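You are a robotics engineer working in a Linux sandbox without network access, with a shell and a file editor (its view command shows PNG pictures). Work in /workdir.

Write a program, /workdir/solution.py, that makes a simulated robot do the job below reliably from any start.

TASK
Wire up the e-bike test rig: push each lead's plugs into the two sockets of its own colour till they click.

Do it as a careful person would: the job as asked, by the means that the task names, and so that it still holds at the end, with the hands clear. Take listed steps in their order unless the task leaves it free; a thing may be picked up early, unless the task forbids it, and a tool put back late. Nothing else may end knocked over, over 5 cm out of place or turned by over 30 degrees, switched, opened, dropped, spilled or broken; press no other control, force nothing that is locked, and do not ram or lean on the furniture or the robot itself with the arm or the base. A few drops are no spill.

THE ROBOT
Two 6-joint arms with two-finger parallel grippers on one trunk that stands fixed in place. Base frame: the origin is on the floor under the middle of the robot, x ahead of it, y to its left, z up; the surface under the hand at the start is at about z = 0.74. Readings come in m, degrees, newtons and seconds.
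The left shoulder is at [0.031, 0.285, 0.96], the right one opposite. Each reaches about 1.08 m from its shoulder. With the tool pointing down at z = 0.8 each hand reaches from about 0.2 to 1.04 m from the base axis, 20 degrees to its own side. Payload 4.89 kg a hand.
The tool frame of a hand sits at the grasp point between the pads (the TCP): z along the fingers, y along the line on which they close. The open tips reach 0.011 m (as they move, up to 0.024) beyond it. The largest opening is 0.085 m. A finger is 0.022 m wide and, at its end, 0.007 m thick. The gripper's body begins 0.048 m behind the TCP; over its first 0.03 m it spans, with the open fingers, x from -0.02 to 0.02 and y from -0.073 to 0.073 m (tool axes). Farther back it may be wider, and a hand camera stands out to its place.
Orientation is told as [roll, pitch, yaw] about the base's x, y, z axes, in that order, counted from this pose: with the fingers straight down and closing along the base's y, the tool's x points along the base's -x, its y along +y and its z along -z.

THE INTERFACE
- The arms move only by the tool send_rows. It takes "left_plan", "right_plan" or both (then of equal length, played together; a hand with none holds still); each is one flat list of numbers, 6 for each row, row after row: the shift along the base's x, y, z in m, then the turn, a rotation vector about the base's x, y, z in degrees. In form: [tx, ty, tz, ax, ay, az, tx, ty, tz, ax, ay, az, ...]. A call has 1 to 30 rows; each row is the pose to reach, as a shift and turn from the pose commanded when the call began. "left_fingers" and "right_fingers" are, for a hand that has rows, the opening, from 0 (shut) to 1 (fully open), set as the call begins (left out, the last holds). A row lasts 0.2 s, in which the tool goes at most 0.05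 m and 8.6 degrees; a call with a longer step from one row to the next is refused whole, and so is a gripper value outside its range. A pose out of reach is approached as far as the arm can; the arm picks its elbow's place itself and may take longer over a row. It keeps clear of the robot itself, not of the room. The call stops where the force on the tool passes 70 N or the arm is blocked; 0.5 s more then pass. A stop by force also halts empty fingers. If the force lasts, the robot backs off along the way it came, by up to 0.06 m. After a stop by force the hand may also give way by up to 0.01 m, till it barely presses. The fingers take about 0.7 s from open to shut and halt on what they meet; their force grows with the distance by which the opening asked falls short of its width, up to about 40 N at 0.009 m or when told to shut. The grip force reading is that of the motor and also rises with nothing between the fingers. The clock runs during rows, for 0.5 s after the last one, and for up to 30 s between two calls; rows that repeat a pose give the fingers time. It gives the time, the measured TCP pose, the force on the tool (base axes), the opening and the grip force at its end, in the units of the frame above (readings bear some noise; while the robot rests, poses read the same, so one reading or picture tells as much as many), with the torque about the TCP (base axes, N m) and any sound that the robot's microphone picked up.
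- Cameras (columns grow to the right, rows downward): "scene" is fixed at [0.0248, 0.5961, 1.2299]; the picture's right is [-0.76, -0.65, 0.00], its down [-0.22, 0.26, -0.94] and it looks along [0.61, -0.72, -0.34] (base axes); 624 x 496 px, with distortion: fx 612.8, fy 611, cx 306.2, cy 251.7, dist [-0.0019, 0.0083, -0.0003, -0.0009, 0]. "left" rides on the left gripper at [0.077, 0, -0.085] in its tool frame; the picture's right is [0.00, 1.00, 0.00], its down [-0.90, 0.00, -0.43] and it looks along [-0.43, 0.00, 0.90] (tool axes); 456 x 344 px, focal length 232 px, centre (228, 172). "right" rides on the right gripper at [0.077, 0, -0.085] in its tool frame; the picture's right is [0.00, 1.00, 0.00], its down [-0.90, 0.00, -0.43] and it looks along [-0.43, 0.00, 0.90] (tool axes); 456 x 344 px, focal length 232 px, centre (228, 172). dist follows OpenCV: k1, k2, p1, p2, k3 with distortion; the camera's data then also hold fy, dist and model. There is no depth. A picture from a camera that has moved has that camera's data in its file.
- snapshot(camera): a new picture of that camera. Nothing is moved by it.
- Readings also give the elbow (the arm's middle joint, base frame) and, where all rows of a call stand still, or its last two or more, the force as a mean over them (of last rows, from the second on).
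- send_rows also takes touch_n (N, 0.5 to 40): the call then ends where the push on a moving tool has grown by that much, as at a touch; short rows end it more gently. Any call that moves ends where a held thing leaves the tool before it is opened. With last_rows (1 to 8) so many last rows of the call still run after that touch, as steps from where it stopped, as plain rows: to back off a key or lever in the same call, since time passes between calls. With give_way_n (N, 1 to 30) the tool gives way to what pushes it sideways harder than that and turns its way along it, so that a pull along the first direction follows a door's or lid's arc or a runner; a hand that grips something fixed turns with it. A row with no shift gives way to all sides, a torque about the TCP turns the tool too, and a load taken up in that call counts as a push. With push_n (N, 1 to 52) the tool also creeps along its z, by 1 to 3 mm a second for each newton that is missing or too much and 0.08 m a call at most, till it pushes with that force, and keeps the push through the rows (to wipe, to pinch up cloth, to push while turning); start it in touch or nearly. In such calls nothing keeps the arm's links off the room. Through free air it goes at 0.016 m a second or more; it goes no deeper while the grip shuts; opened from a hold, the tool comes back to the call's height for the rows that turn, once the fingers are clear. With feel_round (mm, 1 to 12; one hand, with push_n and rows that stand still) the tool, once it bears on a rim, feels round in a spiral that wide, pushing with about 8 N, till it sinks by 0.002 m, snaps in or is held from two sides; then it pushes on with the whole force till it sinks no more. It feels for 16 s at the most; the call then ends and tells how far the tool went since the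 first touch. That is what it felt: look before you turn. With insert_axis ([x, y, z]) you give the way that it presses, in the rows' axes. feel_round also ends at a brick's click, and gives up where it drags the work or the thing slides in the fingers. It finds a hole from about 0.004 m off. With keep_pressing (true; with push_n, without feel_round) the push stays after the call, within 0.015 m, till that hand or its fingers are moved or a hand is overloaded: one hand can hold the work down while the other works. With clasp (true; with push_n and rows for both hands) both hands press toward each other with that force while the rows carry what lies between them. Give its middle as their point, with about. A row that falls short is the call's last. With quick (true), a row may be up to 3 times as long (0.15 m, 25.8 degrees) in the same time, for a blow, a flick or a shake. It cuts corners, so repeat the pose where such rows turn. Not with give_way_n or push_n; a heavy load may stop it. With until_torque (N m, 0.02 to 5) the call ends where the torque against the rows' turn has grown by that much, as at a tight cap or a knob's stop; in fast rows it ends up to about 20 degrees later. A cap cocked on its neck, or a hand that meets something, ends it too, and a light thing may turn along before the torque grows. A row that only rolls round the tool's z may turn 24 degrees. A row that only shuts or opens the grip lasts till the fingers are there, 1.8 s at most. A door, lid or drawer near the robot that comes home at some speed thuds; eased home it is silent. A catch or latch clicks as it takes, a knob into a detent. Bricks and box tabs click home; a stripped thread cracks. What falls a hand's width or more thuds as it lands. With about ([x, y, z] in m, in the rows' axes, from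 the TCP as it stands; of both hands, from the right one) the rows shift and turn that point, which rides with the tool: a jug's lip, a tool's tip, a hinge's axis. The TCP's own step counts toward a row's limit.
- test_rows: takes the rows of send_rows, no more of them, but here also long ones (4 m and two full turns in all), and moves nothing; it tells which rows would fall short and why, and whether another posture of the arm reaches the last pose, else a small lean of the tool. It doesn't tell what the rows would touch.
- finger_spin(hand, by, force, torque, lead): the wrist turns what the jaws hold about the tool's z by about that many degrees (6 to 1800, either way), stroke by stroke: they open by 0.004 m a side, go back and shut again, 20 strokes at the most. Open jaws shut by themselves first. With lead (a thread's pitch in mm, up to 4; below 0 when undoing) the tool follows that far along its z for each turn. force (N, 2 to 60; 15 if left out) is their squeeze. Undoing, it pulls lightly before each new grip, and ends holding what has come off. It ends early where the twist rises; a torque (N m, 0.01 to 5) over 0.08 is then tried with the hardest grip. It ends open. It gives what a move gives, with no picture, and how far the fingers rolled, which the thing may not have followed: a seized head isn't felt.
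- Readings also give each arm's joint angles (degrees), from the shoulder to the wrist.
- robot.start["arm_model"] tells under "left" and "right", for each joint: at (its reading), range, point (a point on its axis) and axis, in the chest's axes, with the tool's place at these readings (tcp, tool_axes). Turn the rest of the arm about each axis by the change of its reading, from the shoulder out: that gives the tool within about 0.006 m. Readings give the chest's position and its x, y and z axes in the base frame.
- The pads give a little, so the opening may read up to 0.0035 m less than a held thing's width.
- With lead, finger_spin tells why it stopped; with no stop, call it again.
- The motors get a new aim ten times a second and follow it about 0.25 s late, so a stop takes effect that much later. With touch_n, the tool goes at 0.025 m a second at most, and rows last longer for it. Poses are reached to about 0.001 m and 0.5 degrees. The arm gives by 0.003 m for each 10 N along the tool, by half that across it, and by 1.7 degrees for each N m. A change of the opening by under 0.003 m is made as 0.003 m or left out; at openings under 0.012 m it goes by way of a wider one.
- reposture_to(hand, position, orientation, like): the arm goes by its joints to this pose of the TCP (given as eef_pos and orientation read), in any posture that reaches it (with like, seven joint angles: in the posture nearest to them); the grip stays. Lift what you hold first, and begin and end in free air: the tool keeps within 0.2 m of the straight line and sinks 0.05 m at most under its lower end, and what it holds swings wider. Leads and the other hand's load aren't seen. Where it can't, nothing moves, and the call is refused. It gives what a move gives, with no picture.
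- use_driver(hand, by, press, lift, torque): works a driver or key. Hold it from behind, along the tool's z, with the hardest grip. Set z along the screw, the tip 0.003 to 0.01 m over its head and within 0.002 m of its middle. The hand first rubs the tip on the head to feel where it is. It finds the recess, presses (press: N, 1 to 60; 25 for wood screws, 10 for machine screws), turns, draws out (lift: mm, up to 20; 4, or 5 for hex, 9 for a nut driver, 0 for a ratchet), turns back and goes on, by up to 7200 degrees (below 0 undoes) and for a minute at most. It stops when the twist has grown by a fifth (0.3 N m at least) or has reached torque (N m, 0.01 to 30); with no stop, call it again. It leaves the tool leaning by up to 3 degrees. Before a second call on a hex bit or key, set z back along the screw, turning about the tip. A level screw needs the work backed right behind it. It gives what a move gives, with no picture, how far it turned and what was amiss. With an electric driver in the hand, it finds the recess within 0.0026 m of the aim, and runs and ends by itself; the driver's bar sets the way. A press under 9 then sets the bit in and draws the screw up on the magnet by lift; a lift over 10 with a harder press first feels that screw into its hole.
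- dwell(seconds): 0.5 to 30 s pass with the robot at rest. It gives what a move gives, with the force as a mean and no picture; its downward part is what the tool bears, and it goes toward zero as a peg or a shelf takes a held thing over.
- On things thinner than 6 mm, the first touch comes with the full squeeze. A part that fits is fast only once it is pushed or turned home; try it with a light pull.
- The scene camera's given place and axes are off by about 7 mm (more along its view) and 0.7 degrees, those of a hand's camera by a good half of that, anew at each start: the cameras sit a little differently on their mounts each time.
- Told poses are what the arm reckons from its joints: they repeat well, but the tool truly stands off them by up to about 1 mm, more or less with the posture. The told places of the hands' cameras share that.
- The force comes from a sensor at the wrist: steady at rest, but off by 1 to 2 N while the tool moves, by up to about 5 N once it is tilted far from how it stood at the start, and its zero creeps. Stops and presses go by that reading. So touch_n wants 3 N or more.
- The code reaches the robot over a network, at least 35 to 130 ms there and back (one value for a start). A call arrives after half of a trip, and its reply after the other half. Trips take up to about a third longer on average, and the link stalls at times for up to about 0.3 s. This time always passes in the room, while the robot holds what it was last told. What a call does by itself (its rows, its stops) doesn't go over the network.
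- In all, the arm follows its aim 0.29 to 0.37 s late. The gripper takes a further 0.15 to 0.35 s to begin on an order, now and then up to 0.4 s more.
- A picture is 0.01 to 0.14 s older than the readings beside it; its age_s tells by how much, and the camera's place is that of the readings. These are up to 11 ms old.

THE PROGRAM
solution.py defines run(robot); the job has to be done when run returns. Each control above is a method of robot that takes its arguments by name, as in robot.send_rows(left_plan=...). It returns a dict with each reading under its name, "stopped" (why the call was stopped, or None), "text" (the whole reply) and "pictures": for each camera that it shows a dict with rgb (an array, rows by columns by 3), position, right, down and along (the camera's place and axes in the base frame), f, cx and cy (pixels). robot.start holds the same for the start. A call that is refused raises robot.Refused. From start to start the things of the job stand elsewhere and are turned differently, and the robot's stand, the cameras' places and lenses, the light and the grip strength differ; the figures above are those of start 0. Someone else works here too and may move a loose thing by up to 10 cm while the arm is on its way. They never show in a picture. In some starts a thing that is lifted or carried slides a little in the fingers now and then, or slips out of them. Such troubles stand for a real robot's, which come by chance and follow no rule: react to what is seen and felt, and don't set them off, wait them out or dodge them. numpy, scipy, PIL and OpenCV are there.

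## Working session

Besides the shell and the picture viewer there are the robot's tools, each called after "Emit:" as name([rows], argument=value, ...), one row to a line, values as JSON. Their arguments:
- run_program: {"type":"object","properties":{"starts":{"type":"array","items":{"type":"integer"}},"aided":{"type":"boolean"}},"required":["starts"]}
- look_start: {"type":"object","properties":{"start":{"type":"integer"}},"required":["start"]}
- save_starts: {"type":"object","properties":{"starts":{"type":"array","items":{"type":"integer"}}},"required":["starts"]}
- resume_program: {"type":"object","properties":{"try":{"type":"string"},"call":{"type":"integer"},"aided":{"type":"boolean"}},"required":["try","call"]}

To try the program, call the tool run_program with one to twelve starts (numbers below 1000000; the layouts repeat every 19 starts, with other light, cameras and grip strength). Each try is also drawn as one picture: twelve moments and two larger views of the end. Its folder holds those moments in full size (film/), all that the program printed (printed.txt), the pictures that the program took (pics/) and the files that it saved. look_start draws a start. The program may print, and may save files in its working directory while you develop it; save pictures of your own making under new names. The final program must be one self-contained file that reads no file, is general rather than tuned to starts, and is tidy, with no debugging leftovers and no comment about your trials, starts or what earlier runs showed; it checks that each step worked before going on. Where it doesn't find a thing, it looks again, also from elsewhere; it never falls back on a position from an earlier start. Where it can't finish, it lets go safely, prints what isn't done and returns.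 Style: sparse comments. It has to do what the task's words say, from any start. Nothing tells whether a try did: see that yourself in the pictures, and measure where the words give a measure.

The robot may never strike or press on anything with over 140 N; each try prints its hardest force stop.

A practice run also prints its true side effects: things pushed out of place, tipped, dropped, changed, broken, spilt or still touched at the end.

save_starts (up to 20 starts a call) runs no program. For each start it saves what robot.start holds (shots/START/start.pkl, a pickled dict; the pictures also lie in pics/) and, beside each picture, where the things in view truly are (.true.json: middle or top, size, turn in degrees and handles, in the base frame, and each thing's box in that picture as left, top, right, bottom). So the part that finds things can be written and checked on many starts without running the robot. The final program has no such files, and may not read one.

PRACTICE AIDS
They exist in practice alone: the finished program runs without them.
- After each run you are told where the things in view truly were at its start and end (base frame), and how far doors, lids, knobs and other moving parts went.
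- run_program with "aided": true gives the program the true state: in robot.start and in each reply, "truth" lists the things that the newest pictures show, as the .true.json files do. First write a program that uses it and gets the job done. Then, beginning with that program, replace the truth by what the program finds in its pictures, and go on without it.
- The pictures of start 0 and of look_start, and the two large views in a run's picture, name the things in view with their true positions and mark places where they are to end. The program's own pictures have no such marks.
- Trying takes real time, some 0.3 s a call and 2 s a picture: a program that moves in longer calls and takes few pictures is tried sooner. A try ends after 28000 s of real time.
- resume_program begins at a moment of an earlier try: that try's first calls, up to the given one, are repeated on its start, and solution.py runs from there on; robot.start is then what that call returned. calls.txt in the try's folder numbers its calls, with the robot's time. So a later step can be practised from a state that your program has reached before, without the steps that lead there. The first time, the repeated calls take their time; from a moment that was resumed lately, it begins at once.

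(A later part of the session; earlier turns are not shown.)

```bash
cd /workdir/dev; cat p_job.py
```

```text
# Places for the hand's camera: s, d, h, then the tool's lean and turn in degrees.
OVERVIEW = (0.0, 0.30, 0.34, 20, 0)
RING_VIEWS = [(-0.22, 0.19, 0.12, 45, 0), (-0.10, 0.16, 0.12, 45, 35), (0.0, 0.15, 0.17, 20, 0),
              (0.10, 0.16, 0.12, 45, -35), (0.22, 0.19, 0.12, 45, 0)]
LEAD_VIEWS = [(-0.22, 0.185, 0.28, 0, 0), (-0.10, 0.30, 0.24, 22, 0), (0.12, 0.185, 0.28, 0, 0),
              (0.22, 0.29, 0.22, 22, 0)]
OTHER_VIEWS = [(-0.26, 0.28, 0.24, 15, 0), (-0.12, 0.17, 0.22, 0, 0), (0.0, 0.30, 0.22, 22, 0),
               (0.08, 0.17, 0.22, 0, 0), (0.24, 0.24, 0.25, 10, 0)]
CARRY_HEIGHT, FREE_HEIGHT = 0.066, 0.16
# Distances of a held plug's middle from the face: ready, pin in the hole, and fingertips about to meet the face.
STANDOFF, ENTERED, DEEPEST = PIN_TIP + 0.006, PIN_TIP - 0.002, PLUG_FRONT - 0.0025
LIGHT_TOUCH, CARRY_TOUCH, RIM_PUSH, FIRM_PUSH, HARDEST_PUSH = 5, 7, 15, 20, 46
MOST_ROUNDS = 45


class Job:
    def __init__(self, robot):
        self.hand, self.idle_hand = Hand(robot, "left"), Hand(robot, "right")
        self.rig, self.mount, self.places = None, np.zeros(6), {}
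        self.filled, self.clicked, self.doubtful = {}, {}, set()
        self.failures, self.tried, self.setbacks, self.refusals = [], [], Counter(), Counter()

    def travel(self, *poses, opening=None, berth=0.008, **options):
        """Move through poses, swerving where the hand would come near the rig."""
        hand, path = self.hand, [(self.hand.aim, self.hand.aim_axes)]
        for pose in poses:
            path += between(path[-1], pose, 0.035)
        width = max(hand.width, opening or 0)
        swerved = [(p + self.rig.axes[1] * max(berth - rig_clearance(self.rig, p, r, width), 0), r) for p, r in path]
        return hand.move(*swerved[1:], opening=opening, **options)

    def go_to_view(self, s, d, h, lean, turn):
        axes = tool_axes(self.rig.inward + np.radians(turn), lean)
        position = within_reach(self.rig.at(s, d, h) - axes @ CAMERA_ON_TOOL, axes)
        self.travel((position, axes), opening=FULL_OPENING, berth=0.03, rest=1)

    def picture_from(self, *place):
        self.go_to_view(*place)
        return self.hand.picture()

    def look(self, picture, shade=0.3):
        return Look(View(picture, self.mount), self.rig, self.hand.fingertips(), shade)

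    def locate_rig(self):
        """Find the rig roughly, then measure it and the hand camera's seat from the rings; False if not found."""
        self.idle_hand.move((np.array([0.42, -0.60, 1.20]), None))
        for lookout in (None, (0.45, 0.25, -70), (0.65, 0.2, -90), (0.35, 0.15, -30)):
            if lookout:
                self.hand.move((np.array([*lookout[:2], 1.1]), tool_axes(np.radians(lookout[2]), 15)), rest=1)
            score, self.rig = search_rig(View(self.hand.picture(None if lookout else "scene")))
            if score < 0.2:
                continue
            pictures = [self.picture_from(*OVERVIEW)]
            score, self.rig = search_rig(View(pictures[0]))
            if score < 0.2:
                continue
            pictures += [self.picture_from(*place) for place in RING_VIEWS]
            measured = calibrate(pictures, self.rig)
            if measured:
                self.rig, self.mount, places = measured
                self.places = dict(zip([s for colour in COLOURS for s in SOCKETS[colour]], places))
                note_rig(self)  #dbg
                return True
            self.go_to_view(*OVERVIEW)
        return False

    def survey(self):
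        """Look over the leads, and again from elsewhere if a plug is missing."""
        scenes = []
        for views in (LEAD_VIEWS, OTHER_VIEWS):
            looks = []
            for place in views[::-1] if self.rig.local(self.hand.position)[0] > 0 else views:
                looks.append(self.look(self.picture_from(*place)))
                note_look(self, "survey" if views is LEAD_VIEWS else "other", looks[-1])  #dbg
            scenes.append(Scene(looks, self.rig, self.filled))
            note_scene(self, scenes[-1])  #dbg
            if not scenes[-1].missing():
                self.filled = dict(scenes[-1].seated)
                break
        return max(scenes, key=lambda scene: len(scene.loose()) + len(scene.seated))

    def look_closer(self, scene, plug):
        """The plug as seen again from just above it, or None if it no longer lies there."""
        heading = self.rig.inward + np.clip(wrap(plug.heading - self.rig.inward), -1.3, 1.3)
        axes = tool_axes(heading, 15)
        position = within_reach(plug.centre - 0.095 * axes[:, 2], axes)
        self.travel((position + 0.03 * UP, axes), (position, axes), opening=0.05, rest=1)
        look = self.look(self.hand.picture())
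        note_look(self, "hover", look)  #dbg
        return scene.refine(look, plug)

    def doubt_all(self):
        """A cable may have been tugged: every plug that is in by now is to be pressed once more."""
        self.doubtful.update(self.filled)

    def rise(self, opening):
        """Let go and draw the fingers straight back out; if a cable clings to them, yield to it and try again."""
        hand = self.hand
        hand.move(opening=opening, rest=3)
        idle, bottom, axes = hand.force, hand.aim[2], hand.aim_axes
        for limit in LIGHT_TOUCH * np.array([1, 1, 2, 3, 5]):
            lift = axes[:, 2] * max(self.rig.bench + FREE_HEIGHT - hand.aim[2], 0.01) / axes[2, 2]
            if self.travel((within_reach(hand.aim + lift, axes), axes), berth=0.001, step=0.005, touch_n=int(limit)):
                return
            self.doubt_all()
            pull = hand.force - idle
            slack = hand.aim + 0.04 * pull / max(np.linalg.norm(pull), LIGHT_TOUCH)
            self.travel((np.r_[slack[:2], max(slack[2], bottom)], axes), berth=0.001, step=0.005, touch_n=CARRY_TOUCH)

    def take(self, grip):
        """Close the fingers at the grip; whether they hold one thing of the expected width. If not, they leave."""
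        hand, shoulders = self.hand, grip.entry is not None
        entry = grip.entry if shoulders else 0.0
        above = grip.raised(ENTRY_HEIGHT) + entry
        if not self.travel((above, grip.axes), berth=0.001, rest=2, opening=0.0 if shoulders else grip.opening):
            return False
        hand.settle(above, grip.axes, 0.0008)
        careful = dict(step=0.005, touch_n=LIGHT_TOUCH)
        if shoulders:
            hover = grip.raised(grip.over)
            if not (hand.move((hover + entry, None), **careful) and hand.move((hover, None), **careful)):
                note_look(self, "blocked", self.look(hand.picture()))  #dbg
                self.doubt_all()
                hand.move((np.r_[(hover + entry)[:2], hand.aim[2]], None), **careful)
                self.rise(0.0)
                return False
            hand.move(opening=grip.opening, rest=3)
        hand.move((grip.position, None), **careful)
        short = hand.position[2] - grip.position[2]
        if short < 0.0025:
            hand.move(opening=0.0, rest=4)
            note(self, "short %.1f width %.1f" % (short * 1e3, hand.width * 1e3))  #dbg
            if holds(hand, grip.radius):
                return True
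        else:
            self.doubt_all()
        note(self, "not taken, short %.1f" % (short * 1e3))  #dbg
        note_look(self, "blocked", self.look(hand.picture()))  #dbg
        self.rise(grip.opening)
        return False

    def bring(self, grip, *poses):
        """Carry what is held out from among the cables and through poses; if it snags or slips, give it up."""
        hand = self.hand
        lifted = grip.raised(CLEAR_LIFT)
        path = [(lifted, grip.axes), (lifted + grip.exit, grip.axes), *poses]
        if self.travel(*path, berth=0.001, step=0.02, touch_n=CARRY_TOUCH, rest=1) and holds(hand, grip.radius):
            return True
        note(self, "bring failed at %s w %.1f" % (self.rig.local(hand.position), hand.width * 1e3))  #dbg
        note_look(self, "snag", self.look(hand.picture()))  #dbg
        if holds(hand, grip.radius):
            self.doubt_all()
            legs = [np.linspace(a[0], b[0], 20) for a, b in zip(path, path[1:])]
            leg = np.argmin([np.linalg.norm(points - hand.position, axis=1).min() for points in legs])
            self.travel(*path[leg:0:-1], berth=0.001, step=0.02, touch_n=2 * CARRY_TOUCH)
            self.lower(grip.position[2])
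        self.rise(grip.opening)
        return False

    def lower(self, level):
        hand = self.hand
        hand.move((np.r_[hand.aim[:2], level + 0.001], None), step=0.005, touch_n=LIGHT_TOUCH)

    def shift_plug(self, grip, goal):
        """Bring a plug that can't be taken for good where it lies to a free place."""
        place, position, axes, lift = goal
        note_grip(self, "shift to %s turn %.0f lift %.0f" % ((self.rig.local(place) * 1e3).round()[:2], np.degrees(Rotation.from_matrix(axes @ grip.axes.T).as_rotvec()[2]), lift * 1e3), grip)  #dbg
        lifted = grip.raised(max(position[2] + lift - grip.position[2], CLEAR_LIFT)) + grip.exit
        if self.take(grip) and self.bring(grip, (lifted, grip.axes), (np.r_[position[:2], lifted[2]], axes)):
            self.tried.append(place)
            self.lower(position[2])
            note_look(self, "shifted", self.look(self.hand.picture()))  #dbg
            self.rise(grip.opening)
        else:
            self.failures.append(grip.point)

    def socket_pose(self, s, held, lean):
        """The tool's pose with the held plug's middle in the socket's mouth, rolled as far as the reach needs."""
        for roll in range(0, 46, 5):
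            axes = tool_axes(self.rig.inward, lean, roll)
            mouth = self.rig.at(self.places[s], 0, SOCKET_HEIGHT) - axes @ held
            if stretch(mouth + (CARRY_HEIGHT - SOCKET_HEIGHT) * UP, axes) < LONGEST_STRETCH:
                break
        return mouth, axes

    def plug_in(self, scene, plug, grip, s):
        """Take the plug and push it into the socket at s; whether it went in."""
        hand, outward = self.hand, self.rig.axes[1]
        if not self.take(grip):
            self.failures.append(grip.point)
            return False
        held, lean = (plug.centre - hand.position) @ hand.axes * (1, 0, 1), grip.lean - np.degrees(plug.pitch)
        mouth, axes = self.socket_pose(s, held, lean)
        above = mouth + (STANDOFF + 0.008) * outward + (CARRY_HEIGHT - SOCKET_HEIGHT) * UP
        lifted = grip.raised(above[2] - grip.position[2]) + grip.exit
        if not self.bring(grip, (lifted, grip.axes), (above, axes), (mouth + STANDOFF * outward, axes)):
            self.failures.append(grip.point)
            return False
        if self.worth_pushing(plug.colour, held) and self.insert(plug.colour, s, *self.socket_pose(s, held, lean)):
            return s in self.filled
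        hand.move((mouth + STANDOFF * outward, axes), (above, axes), step=0.01)
        _, goal = choose_goal(scene, plug, grip, free_places(scene, plug, s, self.tried))
        position, axes = goal[1:3] if goal else (grip.position + grip.exit, grip.axes)
        note(self, "lay down at %s" % (self.rig.local(position) * 1e3).round())  #dbg
        self.travel((np.r_[position[:2], above[2]], axes), berth=0.001, step=0.02, touch_n=CARRY_TOUCH)
        self.lower(position[2])
        self.rise(grip.opening)
        return False

    def worth_pushing(self, colour, held):
        """False if the plug shows slid in the fingers, though every third such try is left to the sense of touch."""
        hand, look = self.hand, self.look(self.hand.picture(), shade=0.9)
        centre = hand.position + hand.axes @ held
        aside, tail = tail_offset(look, colour, centre, -self.rig.axes[1], hand.axes[:, 1])
        nose = nose_offset(look, colour, centre, -self.rig.axes[1], hand.axes[:, 1])
        note_held(self, "pre", colour, held, look, "aside %.1f up %.0f nose %.1f" % (aside * 1e3, tail * 1e3, nose * 1e3))  #dbg
        if max(abs(tail), abs(nose - tail)) > 0.0047 or abs(nose) > 0.0032:
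            self.refusals[colour] += 1
            return self.refusals[colour] % 3 == 0
        # The fingers centre the plug, so if it shows to one side, it is the camera that sits off.
        self.mount[0] -= 0.8 * aside
        self.rig.origin -= 0.8 * aside * self.rig.axes[0]
        return True

    def insert(self, colour, s, mouth, axes):
        """Push the held plug home and let go of it; False, still holding it, if it didn't find the hole."""
        hand, ready = self.hand, mouth + STANDOFF * self.rig.axes[1]
        hand.move((ready, axes), rest=1)
        hand.settle(ready, axes, 0.0004)
        clicked, depth = self.push(mouth, PLUG_FRONT, HARDEST_PUSH)
        if not clicked and depth > ENTERED:
            clicked, depth = self.feel_in(s, mouth, axes)
        if not clicked and depth > ENTERED:
            return False
        self.rise(0.02)
        self.filled[s] = colour
        self.doubtful.discard(s)
        self.clicked[s] = clicked
        for _ in range(3):
            if s in self.filled and not self.clicked[s]:
                self.press_again(s)
        return True

    def push(self, mouth, start, most, rim=ENTERED):
        """Push the held plug on in steps till it clicks, resists or slips; whether it clicked, and its distance."""
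        hand, outward = self.hand, self.rig.axes[1]
        idle, clicked, strongest = hand.force, False, 0.0
        trail = ""  #dbg
        for d in np.arange(start - 0.001, -0.006, -0.003):
            hand.move((mouth + d * outward, None), step=0.003, rest=1)
            depth, force = (hand.position - mouth) @ outward, (hand.force - idle) @ outward
            trail += " | %.1f %.0fN %s" % (depth * 1e3, force, hand.heard)  #dbg
            if clicked:
                break
            clicked, strongest = "snap" in hand.heard, max(strongest, force)
            resists, slips = force > (RIM_PUSH if depth > rim else most), force < strongest - 7
            if depth < DEEPEST or (not clicked and (hand.halted or resists or slips)):
                break
        note(self, "push" + trail)  #dbg
        hand.move((hand.position - 0.0007 * outward, None), step=0.004)
        return clicked or "snap" in hand.heard, depth

    def feel_in(self, s, mouth, axes):
        """The pin bears on the socket's rim: feel round for the hole, square up about the pin and push on there."""
        hand, outward = self.hand, self.rig.axes[1]
        pin = (self.rig.at(self.places[s], -PIN_TIP, SOCKET_HEIGHT) - mouth) @ axes
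        hand.shift(0.0015 * outward)
        hand.move(rest=2, push_n=12, feel_round=6, insert_axis=(-outward).tolist())
        hand.aim, hand.aim_axes = hand.position, hand.axes
        snapped, position = "snap" in hand.heard, hand.position + (hand.axes - axes) @ pin
        note(self, "feel %s %s %s: %s" % (self.rig.axes @ (position - mouth) * 1e3, hand.heard, hand.reply["left_orientation"], hand.reply["text"][-330:].replace("\n", " ")))  #dbg
        hand.move((position, axes))
        depth = (position - mouth) @ outward
        clicked, depth = self.push(position - depth * outward, depth - 0.003, FIRM_PUSH if snapped else HARDEST_PUSH)
        return clicked or snapped, depth

    def press_again(self, s):
        """Take the plug in the socket at s a little farther back and press it home, or find that it isn't there."""
        hand = self.hand
        mouth, axes = self.socket_pose(s, np.array([0.0, 0.0, 0.019]), 20)
        start = PLUG_FRONT + 0.006
        position = mouth + start * self.rig.axes[1]
        self.travel((position - 0.075 * axes[:, 2], axes), opening=0.02, berth=0.001, rest=3)
        if hand.move((position, None), step=0.005, touch_n=CARRY_TOUCH):
            hand.move(opening=0.0, rest=4)
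            note(self, "again %.0f width %.1f" % (s * 1e3, hand.width * 1e3))  #dbg
            if holds(hand, PLUG_RADIUS):
                most = FIRM_PUSH if self.clicked[s] else HARDEST_PUSH
                self.clicked[s] |= self.push(mouth, start - 0.002, most, rim=np.inf)[0]
            elif hand.width < 2 * PLUG_RADIUS:
                del self.filled[s]
        self.rise(0.02)

    def mishaps(self, plug):
        return count_near(self.failures, plug.centre, 0.01)

    def appraise(self, scene, plug, s):
        """The best firm grip on the plug, and how much speaks against bringing it straight to the socket at s."""
        grip = body_grip(scene, plug)
        if not grip:
            return None, np.inf
        caught = scene.caught(plug, grip, s) * max(BLOCKED - self.setbacks[plug.colour], 3)
        return grip, grip.cost + caught + SHUN * self.mishaps(plug)

    def advance(self, scene):
        """Plug in the plug that makes the least trouble, or shift it to where it can be taken, or put it off."""
        options = [(trouble + self.setbacks[plug.colour]
                    + 0.6 * min(self.appraise(scene, plug, s)[1], BLOCKED * (1 + 2 * self.mishaps(plug))), s, plug)
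                   for trouble, plug, s in rank_openings(scene)]
        _, s, rough = min(options, key=lambda option: option[0])
        plug = self.look_closer(scene, rough)
        note_plug(self, ("" if plug else "GONE ") + "to %.0f [%s]" % (s * 1e3, " ".join("%s%.0f" % (p.colour[0], c) for c, _, p in options)), plug or rough)  #dbg
        if plug:
            grip, effort = self.appraise(scene, plug, s)
            plan = plan_shift(scene, plug, s, self.failures, self.tried) if effort > BLOCKED / 2 else None
            shifting = plan and plan[0] < 2 * effort - 6
            note_grip(self, "body %.1f %s%s" % (effort, grip and "".join(c[0] for c in scene.arcs_over(plug, grip)), " plan %.1f" % plan[0] if plan else ""), grip)  #dbg
            if (plan[0] if shifting else effort) > 2 * BLOCKED * (1 + self.mishaps(plug)):
                note(self, "put off (fail)")  #dbg
                self.failures.append(plug.centre)
            elif shifting:
                self.shift_plug(*plan[1:])
            elif self.plug_in(scene, plug, grip, s):
                return
        self.setbacks[rough.colour] += 1

    def uncover(self, scene):
        """Move the cable of a plug that doesn't show, so that it comes into view; False if there is no way to."""
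        for colour in scene.missing():
            plug = scene.presumed(colour)
            plan = plug and plan_shift(scene, plug, scene.vacant[colour][0], self.failures, self.tried)
            if plan:
                note_plug(self, "UNCOVER to 0", plug)  #dbg
                self.shift_plug(*plan[1:])
                return True
        return False

    def wire(self):
        """Work till every socket holds its plug or nothing more can be done."""
        scene = self.survey()
        for _ in range(MOST_ROUNDS):
            if scene.loose():
                self.advance(scene)
            elif self.doubtful:
                doubtful, self.doubtful = self.doubtful, set()
                for s in sorted(doubtful & set(scene.seated)):
                    self.press_again(s)
            elif not self.uncover(scene):
                break
            scene = self.survey()
        self.filled = scene.seated

    def undone(self):
        return [f"a {colour} plug " + ("did not click" if s in self.filled else "is not in")
                for colour in COLOURS for s in SOCKETS[colour] if s not in self.filled or not self.clicked[s]]


def holds(hand, radius):
    return 1.6 * radius - 0.002 < hand.width < 2 * radius + 0.002


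def within_reach(position, axes):
    while stretch(position, axes) > LONGEST_STRETCH:
        position = position + 0.02 * (SHOULDER - position) * (1, 1, 0)
    return position


def run(robot):
    job = Job(robot)
    if not job.locate_rig():
        print("Not done: the rig's sockets were not found, so nothing is plugged in.")
        return
    try:
        job.wire()
    except robot.Refused as refusal:
        print("A move was refused:", refusal)
        job.rise(0.02)
    print("Not done: " + "; ".join(job.undone()) if job.undone() else "All twelve plugs have clicked home.")
```

```bash
cd /workdir/dev; cat p_hand.py; cat lib1.py; cat mkfirst.py; cat x2.py
```

```text
TOOL_DOWN = np.diag([-1.0, 1.0, -1.0])
CAMERA_ON_TOOL = np.array([0.077, 0.0, -0.085])
FULL_OPENING = 0.085
TIP, HALF_FINGER = 0.0238, 0.011
SHOULDER = np.array([0.06, 0.42, 0.96])
LONGEST_STRETCH = 0.811


def tool_axes(heading, lean, roll=0.0):
    """Fingers down, leaning towards the heading (degrees), the camera behind them; rolled about the heading."""
    return Rotation.from_euler("yxz", [-np.radians(lean), np.radians(roll), heading]).as_matrix() @ TOOL_DOWN


def stretch(position, axes):
    """How far the left arm's wrist must be from its shoulder for this pose of the tool."""
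    wrist = position - 0.242 * axes[:, 2] - SHOULDER
    bearing = np.arctan2(wrist[1], wrist[0]) + np.arcsin(min(0.134 / np.hypot(*wrist[:2]), 1))
    link = np.cross(axes[:, 2], unit(bearing + np.pi / 2))
    wrist = wrist - 0.1 * link / np.linalg.norm(link)
    return np.hypot(wrist @ unit(bearing), wrist[2])


def reachable(position, axes):
    wrist = position - 0.242 * axes[:, 2]
    return 0.19 < stretch(position, axes) < LONGEST_STRETCH and np.hypot(*wrist[:2]) > 0.25


def hand_corners(opening):
    """The outermost points of fingers, links, body and camera, in the tool's axes."""
    half = opening / 2
    corners = [(x * sign, y, z) for sign in (1, -1) for x, y, z in (
        (0.011, half + 0.007, TIP), (0.011, half + 0.013, 0.016), (0.015, half + 0.027, -0.02),
        (0.015, max(0.064, half + 0.035), -0.06), (0.027, 0.027, -0.1), (0.027, 0.027, -0.2),
        (0.038, 0, -0.1), (0.038, 0, -0.2), (0, 0.038, -0.1), (0, 0.038, -0.2))]
    corners += [(-0.054, 0.015, -0.085), (-0.054, 0.015, -0.125), (0.085, 0.015, -0.083), (0.099, 0.015, -0.106)]
    return np.array([(x, y * sign, z) for x, y, z in corners for sign in (1, -1)])


def rig_clearance(rig, position, axes, opening):
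    """How far the hand keeps in front of the rig's plinth, face and handlebar."""
    s, d, h = rig.local(position + hand_corners(opening) @ axes.T).T
    front = np.select([h < 0.015, h < 0.085], [0.007, 0.001], -0.014)
    return np.max([d - front, np.abs(s) - 0.37, h - 0.24], axis=0).min()


def between(start, goal, step):
    (position, axes), (goal_position, goal_axes) = start, goal
    turn = Rotation.from_matrix(goal_axes @ axes.T).as_rotvec()
    count = int(max(np.linalg.norm(goal_position - position) / step, np.linalg.norm(turn) / 0.13)) + 1
    return [(position + (goal_position - position) * share, Rotation.from_rotvec(turn * share).as_matrix() @ axes)
            for share in np.arange(1, count + 1) / count]


class Hand:
    """One arm: what it last read, and the pose that it was last told to take (aim)."""

    def __init__(self, robot, side):
        self.robot, self.side = robot, side
        self.read(robot.start)
        self.aim, self.aim_axes = self.position, self.axes

    def read(self, reply):
        self.reply = reply  #dbg
        angles = reply[self.side + "_orientation"]
        self.axes = Rotation.from_euler("xyz", angles, degrees=True).as_matrix() @ TOOL_DOWN
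        self.position = np.array(reply[self.side + "_eef_pos"])
        self.force = np.array(reply[self.side + "_ft_force"])
        self.width = reply[self.side + "_grip_width"]
        self.heard = str(reply.get("heard") or "")
        self.halted = bool(reply.get("stopped")) or "out of reach" in reply.get("text", "")
        note_reply(reply)  #dbg

    def move(self, *poses, step=0.04, opening=None, rest=0, **options):
        """Go through poses (position, axes or None); False if the arm was stopped or fell short."""
        path = [(self.aim, self.aim_axes)]
        for position, axes in poses:
            path += between(path[-1], (position, path[-1][1] if axes is None else axes), step)
        path = path[1:] + path[-1:] * rest
        if opening is not None:
            options[self.side + "_fingers"] = float(opening / FULL_OPENING)
        while path:
            part, path = path[:30], path[30:]
            plan = [np.r_[p - self.aim, Rotation.from_matrix(r @ self.aim_axes.T).as_rotvec(degrees=True)]
                    for p, r in part]
            self.read(self.robot.send_rows(**{self.side + "_plan": np.ravel(plan).tolist()}, **options))
            if self.halted:
                self.aim, self.aim_axes = self.position, self.axes
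                return False
            self.aim, self.aim_axes = part[-1]
        return True

    def shift(self, by, **options):
        return self.move((self.aim + by, None), **options)

    def settle(self, position, axes, tolerance):
        """In free air, trim the aim till the measured pose is the one wanted."""
        for _ in range(3):
            turn = Rotation.from_matrix(axes @ self.axes.T).magnitude()
            if np.linalg.norm(position - self.position) < tolerance and turn < 0.012:
                break
            self.aim, self.aim_axes = self.position, self.axes
            self.move((position, axes), rest=1)

    def fingertips(self):
        """The inner corners of the fingertips on the camera's side."""
        reach = TIP - 0.0125 * (self.width / FULL_OPENING) ** 2
        return self.position + np.array([(HALF_FINGER, y * self.width, reach) for y in (-0.5, 0.5)]) @ self.axes.T

    def picture(self, camera=None):
        camera = camera or self.side
        return self.robot.snapshot(camera=camera)["pictures"][camera]
import sys,pickle,time,re; sys.path.insert(0,'/workdir/dev')
from sol import *
from builtins import print
from PIL import Image, ImageDraw
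import glob
def load(run):
    D=pickle.load(open(f'/workdir/runs/{run}/log.pkl','rb'))
    D['R']=Rig(*D['rig'][0][:2],D['rig'][1],D['rig'][0][2]); return D
def mklook(D,i):
    e=D['log'][i]; D['R'].origin=e.get('origin',D['R'].origin); return Look(View(e['pic'],e.get('mount',D['mount'])),D['R'],e['tips'],0.9 if e['tag']=='pre' else 0.3)
def mkscene(D,i):
    n=0
    while i+n<len(D['log']) and D['log'][i+n]['tag']=='survey' and n<4: n+=1
    return Scene([mklook(D,i+k) for k in range(n)],D['R'],D['log'][i]['seated'])
RGB=dict(red=(220,30,30),purple=(140,50,200),blue=(30,90,230),green=(20,160,60),white=(200,200,200),yellow=(230,200,0))
def draw(sc,k=2000,grips=()):
    rig=sc.rig; W=Image.new('RGB',(int(0.87*k),int(0.28*k)+int(0.06*k)),(40,40,40)); dr=ImageDraw.Draw(W)
    xy=lambda s,d:((s+0.42)*k,(0.28-d)*k)
    for c,P in sc.cloud.items():
        L=rig.local(P); L=L[np.argsort(L[:,2])]
        for s,d,h in L:
            x,y=xy(s,d); col=RGB[c]
            if h>0.0196: dr.rectangle((x-1,y-1,x+1,y+1),fill=tuple(int(0.5*v+127) for v in col))
            else: dr.rectangle((x-1,y-1,x+1,y+1),fill=tuple(int(0.7*v) for v in col))
            dr.point((x,0.34*k-h*k),fill=col)
    for c,ps in sc.plugs.items():
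        for p in ps:
            a,b=rig.local(p.centre+np.outer([-0.0245,0.0245],plug_axes(p.pose)))
            dr.line(xy(*a[:2])+xy(*b[:2]),fill=(0,255,255)); x,y=xy(*b[:2]); dr.ellipse((x-2,y-2,x+2,y+2),fill=(0,255,255))
            dr.text(xy(*a[:2]),'%.2f h%.0f'%(p.score,rig.local(p.centre)[2]*1e3),fill=(255,255,255))
    for c in COLOURS:
        for s in SOCKETS[c]:
            x,y=xy(s,0); dr.rectangle((x-10,y-3,x+10,y+3),fill=RGB[c] if s in sc.seated else None,outline=RGB[c])
    return W
def stack(ims,out,cols=1):
    w=max(i.width for i in ims); h=max(i.height for i in ims)
    W=Image.new('RGB',(w*cols,h*((len(ims)+cols-1)//cols)))
    for k,im in enumerate(ims): W.paste(im,(w*(k%cols),h*(k//cols)))
    W.save('/workdir/view/'+out+'.png')
def hovered(D,i):
    """scene refined with hover look at index i, and the plug hovered over"""
    j=i-1
    while D['log'][j]['tag']!='survey': j-=1
    while j>0 and D['log'][j-1]['tag']=='survey' and D['log'][j-1]['seated']==D['log'][j]['seated'] and i-j<4: j-=1
    sc=mkscene(D,j); e=D['log'][i]; aim=e['p']+0.095*e['R'][:,2]
    p=min(sc.loose(),key=lambda p:np.linalg.norm(p.centre-aim))
    return sc,sc.refine(mklook(D,i),p) or p
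def local_draw(sc,p,grip=None,goal=None,k=2400,size=460):
    """obstacles round a plug, rig face at the bottom"""
    rig=sc.rig; W=Image.new('RGB',(size,size),(30,30,30)); dr=ImageDraw.Draw(W); P=sc.obstacles(p,sc.trace(p)[:4]); P=P[np.argsort(P[:,2])]
    c0=rig.local(p.centre)
    def xy(q): s,d,_=rig.local(q[:3])-c0; return (size/2+s*k,size*0.65-d*k)
    dr.line([(0,size*0.65+c0[1]*k),(size,size*0.65+c0[1]*k)],fill=(120,120,120))
    for q in P:
        h=(q[2]-rig.bench); x,y=xy(q); c=[(60,60,255),(0,200,255),(0,220,0),(255,255,0),(255,128,0),(255,0,0),(255,0,255)][int(np.clip(h/0.0065,0,6))]; r=q[3]*k
        dr.ellipse((x-r,y-r,x+r,y+r),fill=c)
    def plug(pose,c):
        for q in plug_balls(pose): x,y=xy(q); r=q[3]*k; dr.ellipse((x-r,y-r,x+r,y+r),outline=c)
    plug(p.pose,(255,255,255))
    for q,_ in sc.trace(p): x,y=xy(q); dr.ellipse((x-2,y-2,x+2,y+2),outline=(255,255,255))
    def box(pos,axes,o,c):
        for sg in (1,-1): dr.polygon([xy(pos+axes@(x,sg*y,TIP)) for x,y in ((.011,o/2),(-.011,o/2),(-.011,o/2+.007),(.011,o/2+.007))],outline=c)
    if grip:
        box(grip.position,grip.axes,grip.opening,(255,255,255))
        if grip.entry is not None: box(grip.position+grip.entry,grip.axes,0,(0,255,0))
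        if np.linalg.norm(grip.exit)>1e-4: box(grip.position+grip.exit,grip.axes,2*grip.radius,(255,120,120))
    if goal:
        box(goal[0],goal[1],2*grip.radius,(255,255,0)); Rr=goal[1]@grip.axes.T; p=grip.aligned(p)
        plug(np.r_[goal[0]+Rr@(p.centre-grip.position),p.heading+Rotation.from_matrix(Rr).as_rotvec()[2],0],(255,255,0))
    return W
"""First survey of every recorded try, with the true plug places of its layout."""
from lib1 import *
import json,os
from multiprocessing import Pool
def pic(j):
    p=json.load(open(j)); p['rgb']=cv2.imread(j[:-4]+'png')[...,::-1].copy(); return p
def tips_of(p,width=0.085):
    # the tool's pose from the camera's told one
    C=np.column_stack([p['right'],p['down'],p['along']]); M=np.column_stack([[0,1,0],[-0.9026,0,-0.4305],[-0.4305,0,0.9026]])
    R=C@np.linalg.inv(M); pos=np.array(p['position'])-R@CAMERA_ON_TOOL
    reach=TIP-0.0125*(width/FULL_OPENING)**2
    return pos+np.array([(HALF_FINGER,y*width,reach) for y in (-.5,.5)])@R.T
def one(r):
    st=int(r.split('start')[1]); js=sorted(glob.glob(r+'/pics/*_left.json'),key=lambda p:int(os.path.basename(p).split('_')[0]))
    js=[j for j in js if not os.path.basename(j).startswith('000')]
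    if len(js)<12 or int(os.path.basename(js[0]).split('_')[0])>8: return None
    P=[pic(j) for j in js[:10]]
    sc,rig=search_rig(View(P[0])); m=calibrate(P[:6],rig)
    if not m: return None
    rig,mount,places=m
    T=json.load(open(f'/workdir/shots/{st%19}/pics/000_scene.true.json'))['things']
    return dict(run=os.path.basename(r),start=st,rig=(*rig.origin[:2],rig.yaw,rig.bench),mount=mount,pics=P[6:],tips=[tips_of(p) for p in P[6:]],rings=P[:6],truth=[t for t in T if 'plug' in t['name']])
if __name__=='__main__':
    runs=[r for r in sorted(glob.glob('/workdir/runs/0*')) if int(os.path.basename(r)[:3]) in (16,17,18,19,20,21,22,23,25,26,27,28)]
    with Pool(2) as p: out=[x for x in p.map(one,runs) if x]
    pickle.dump(out,open('first.pkl','wb')); print(len(runs),len(out))


def run(robot):
    P = builtins.print
    hand = Hand(robot, "left")
    rig = Rig(0.697, 0.056, np.radians(45.0))
    out = rig.axes[1]
    def show(tag):
        r = hand.reply
        P(tag, "pos", (rig.local(hand.position) * 1e3).round(1), "F", (rig.axes @ hand.force).round(1), "T", (rig.axes @ np.array(r["left_wrist_torque"])).round(2), "w %.1f" % (hand.width * 1e3), r["left_orientation"], hand.heard)
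    show("start")
    p0, R0 = hand.position, hand.axes
    pin = p0 + R0 @ np.array([0, 0, 0.019]) - 0.022 * out
    def pose(depth, pitch, yaw):
        R = Rotation.from_rotvec(np.radians(pitch) * rig.axes[0] + np.radians(yaw) * UP).as_matrix()
        return pin + R @ (p0 - pin) - depth * out, R @ R0
    for depth, pitch, yaw in [(0, 3, 0), (0, 6, 0), (0.003, 6, 0), (0.006, 6, 0), (0.009, 6, 0), (0.011, 6, 0), (0.011, 9, 0), (0.013, 9, 0)]:
        hand.move(pose(depth, pitch, yaw), step=0.004, rest=1)
        show("push %s %s %s" % (depth, pitch, yaw))
        if "snap" in hand.heard or hand.force @ out > 46: break
    hand.move((hand.position - 0.0007 * out, None), step=0.004); show("back")
    hand.move(opening=0.02, rest=3); show("open"); robot.snapshot(camera="left")
```

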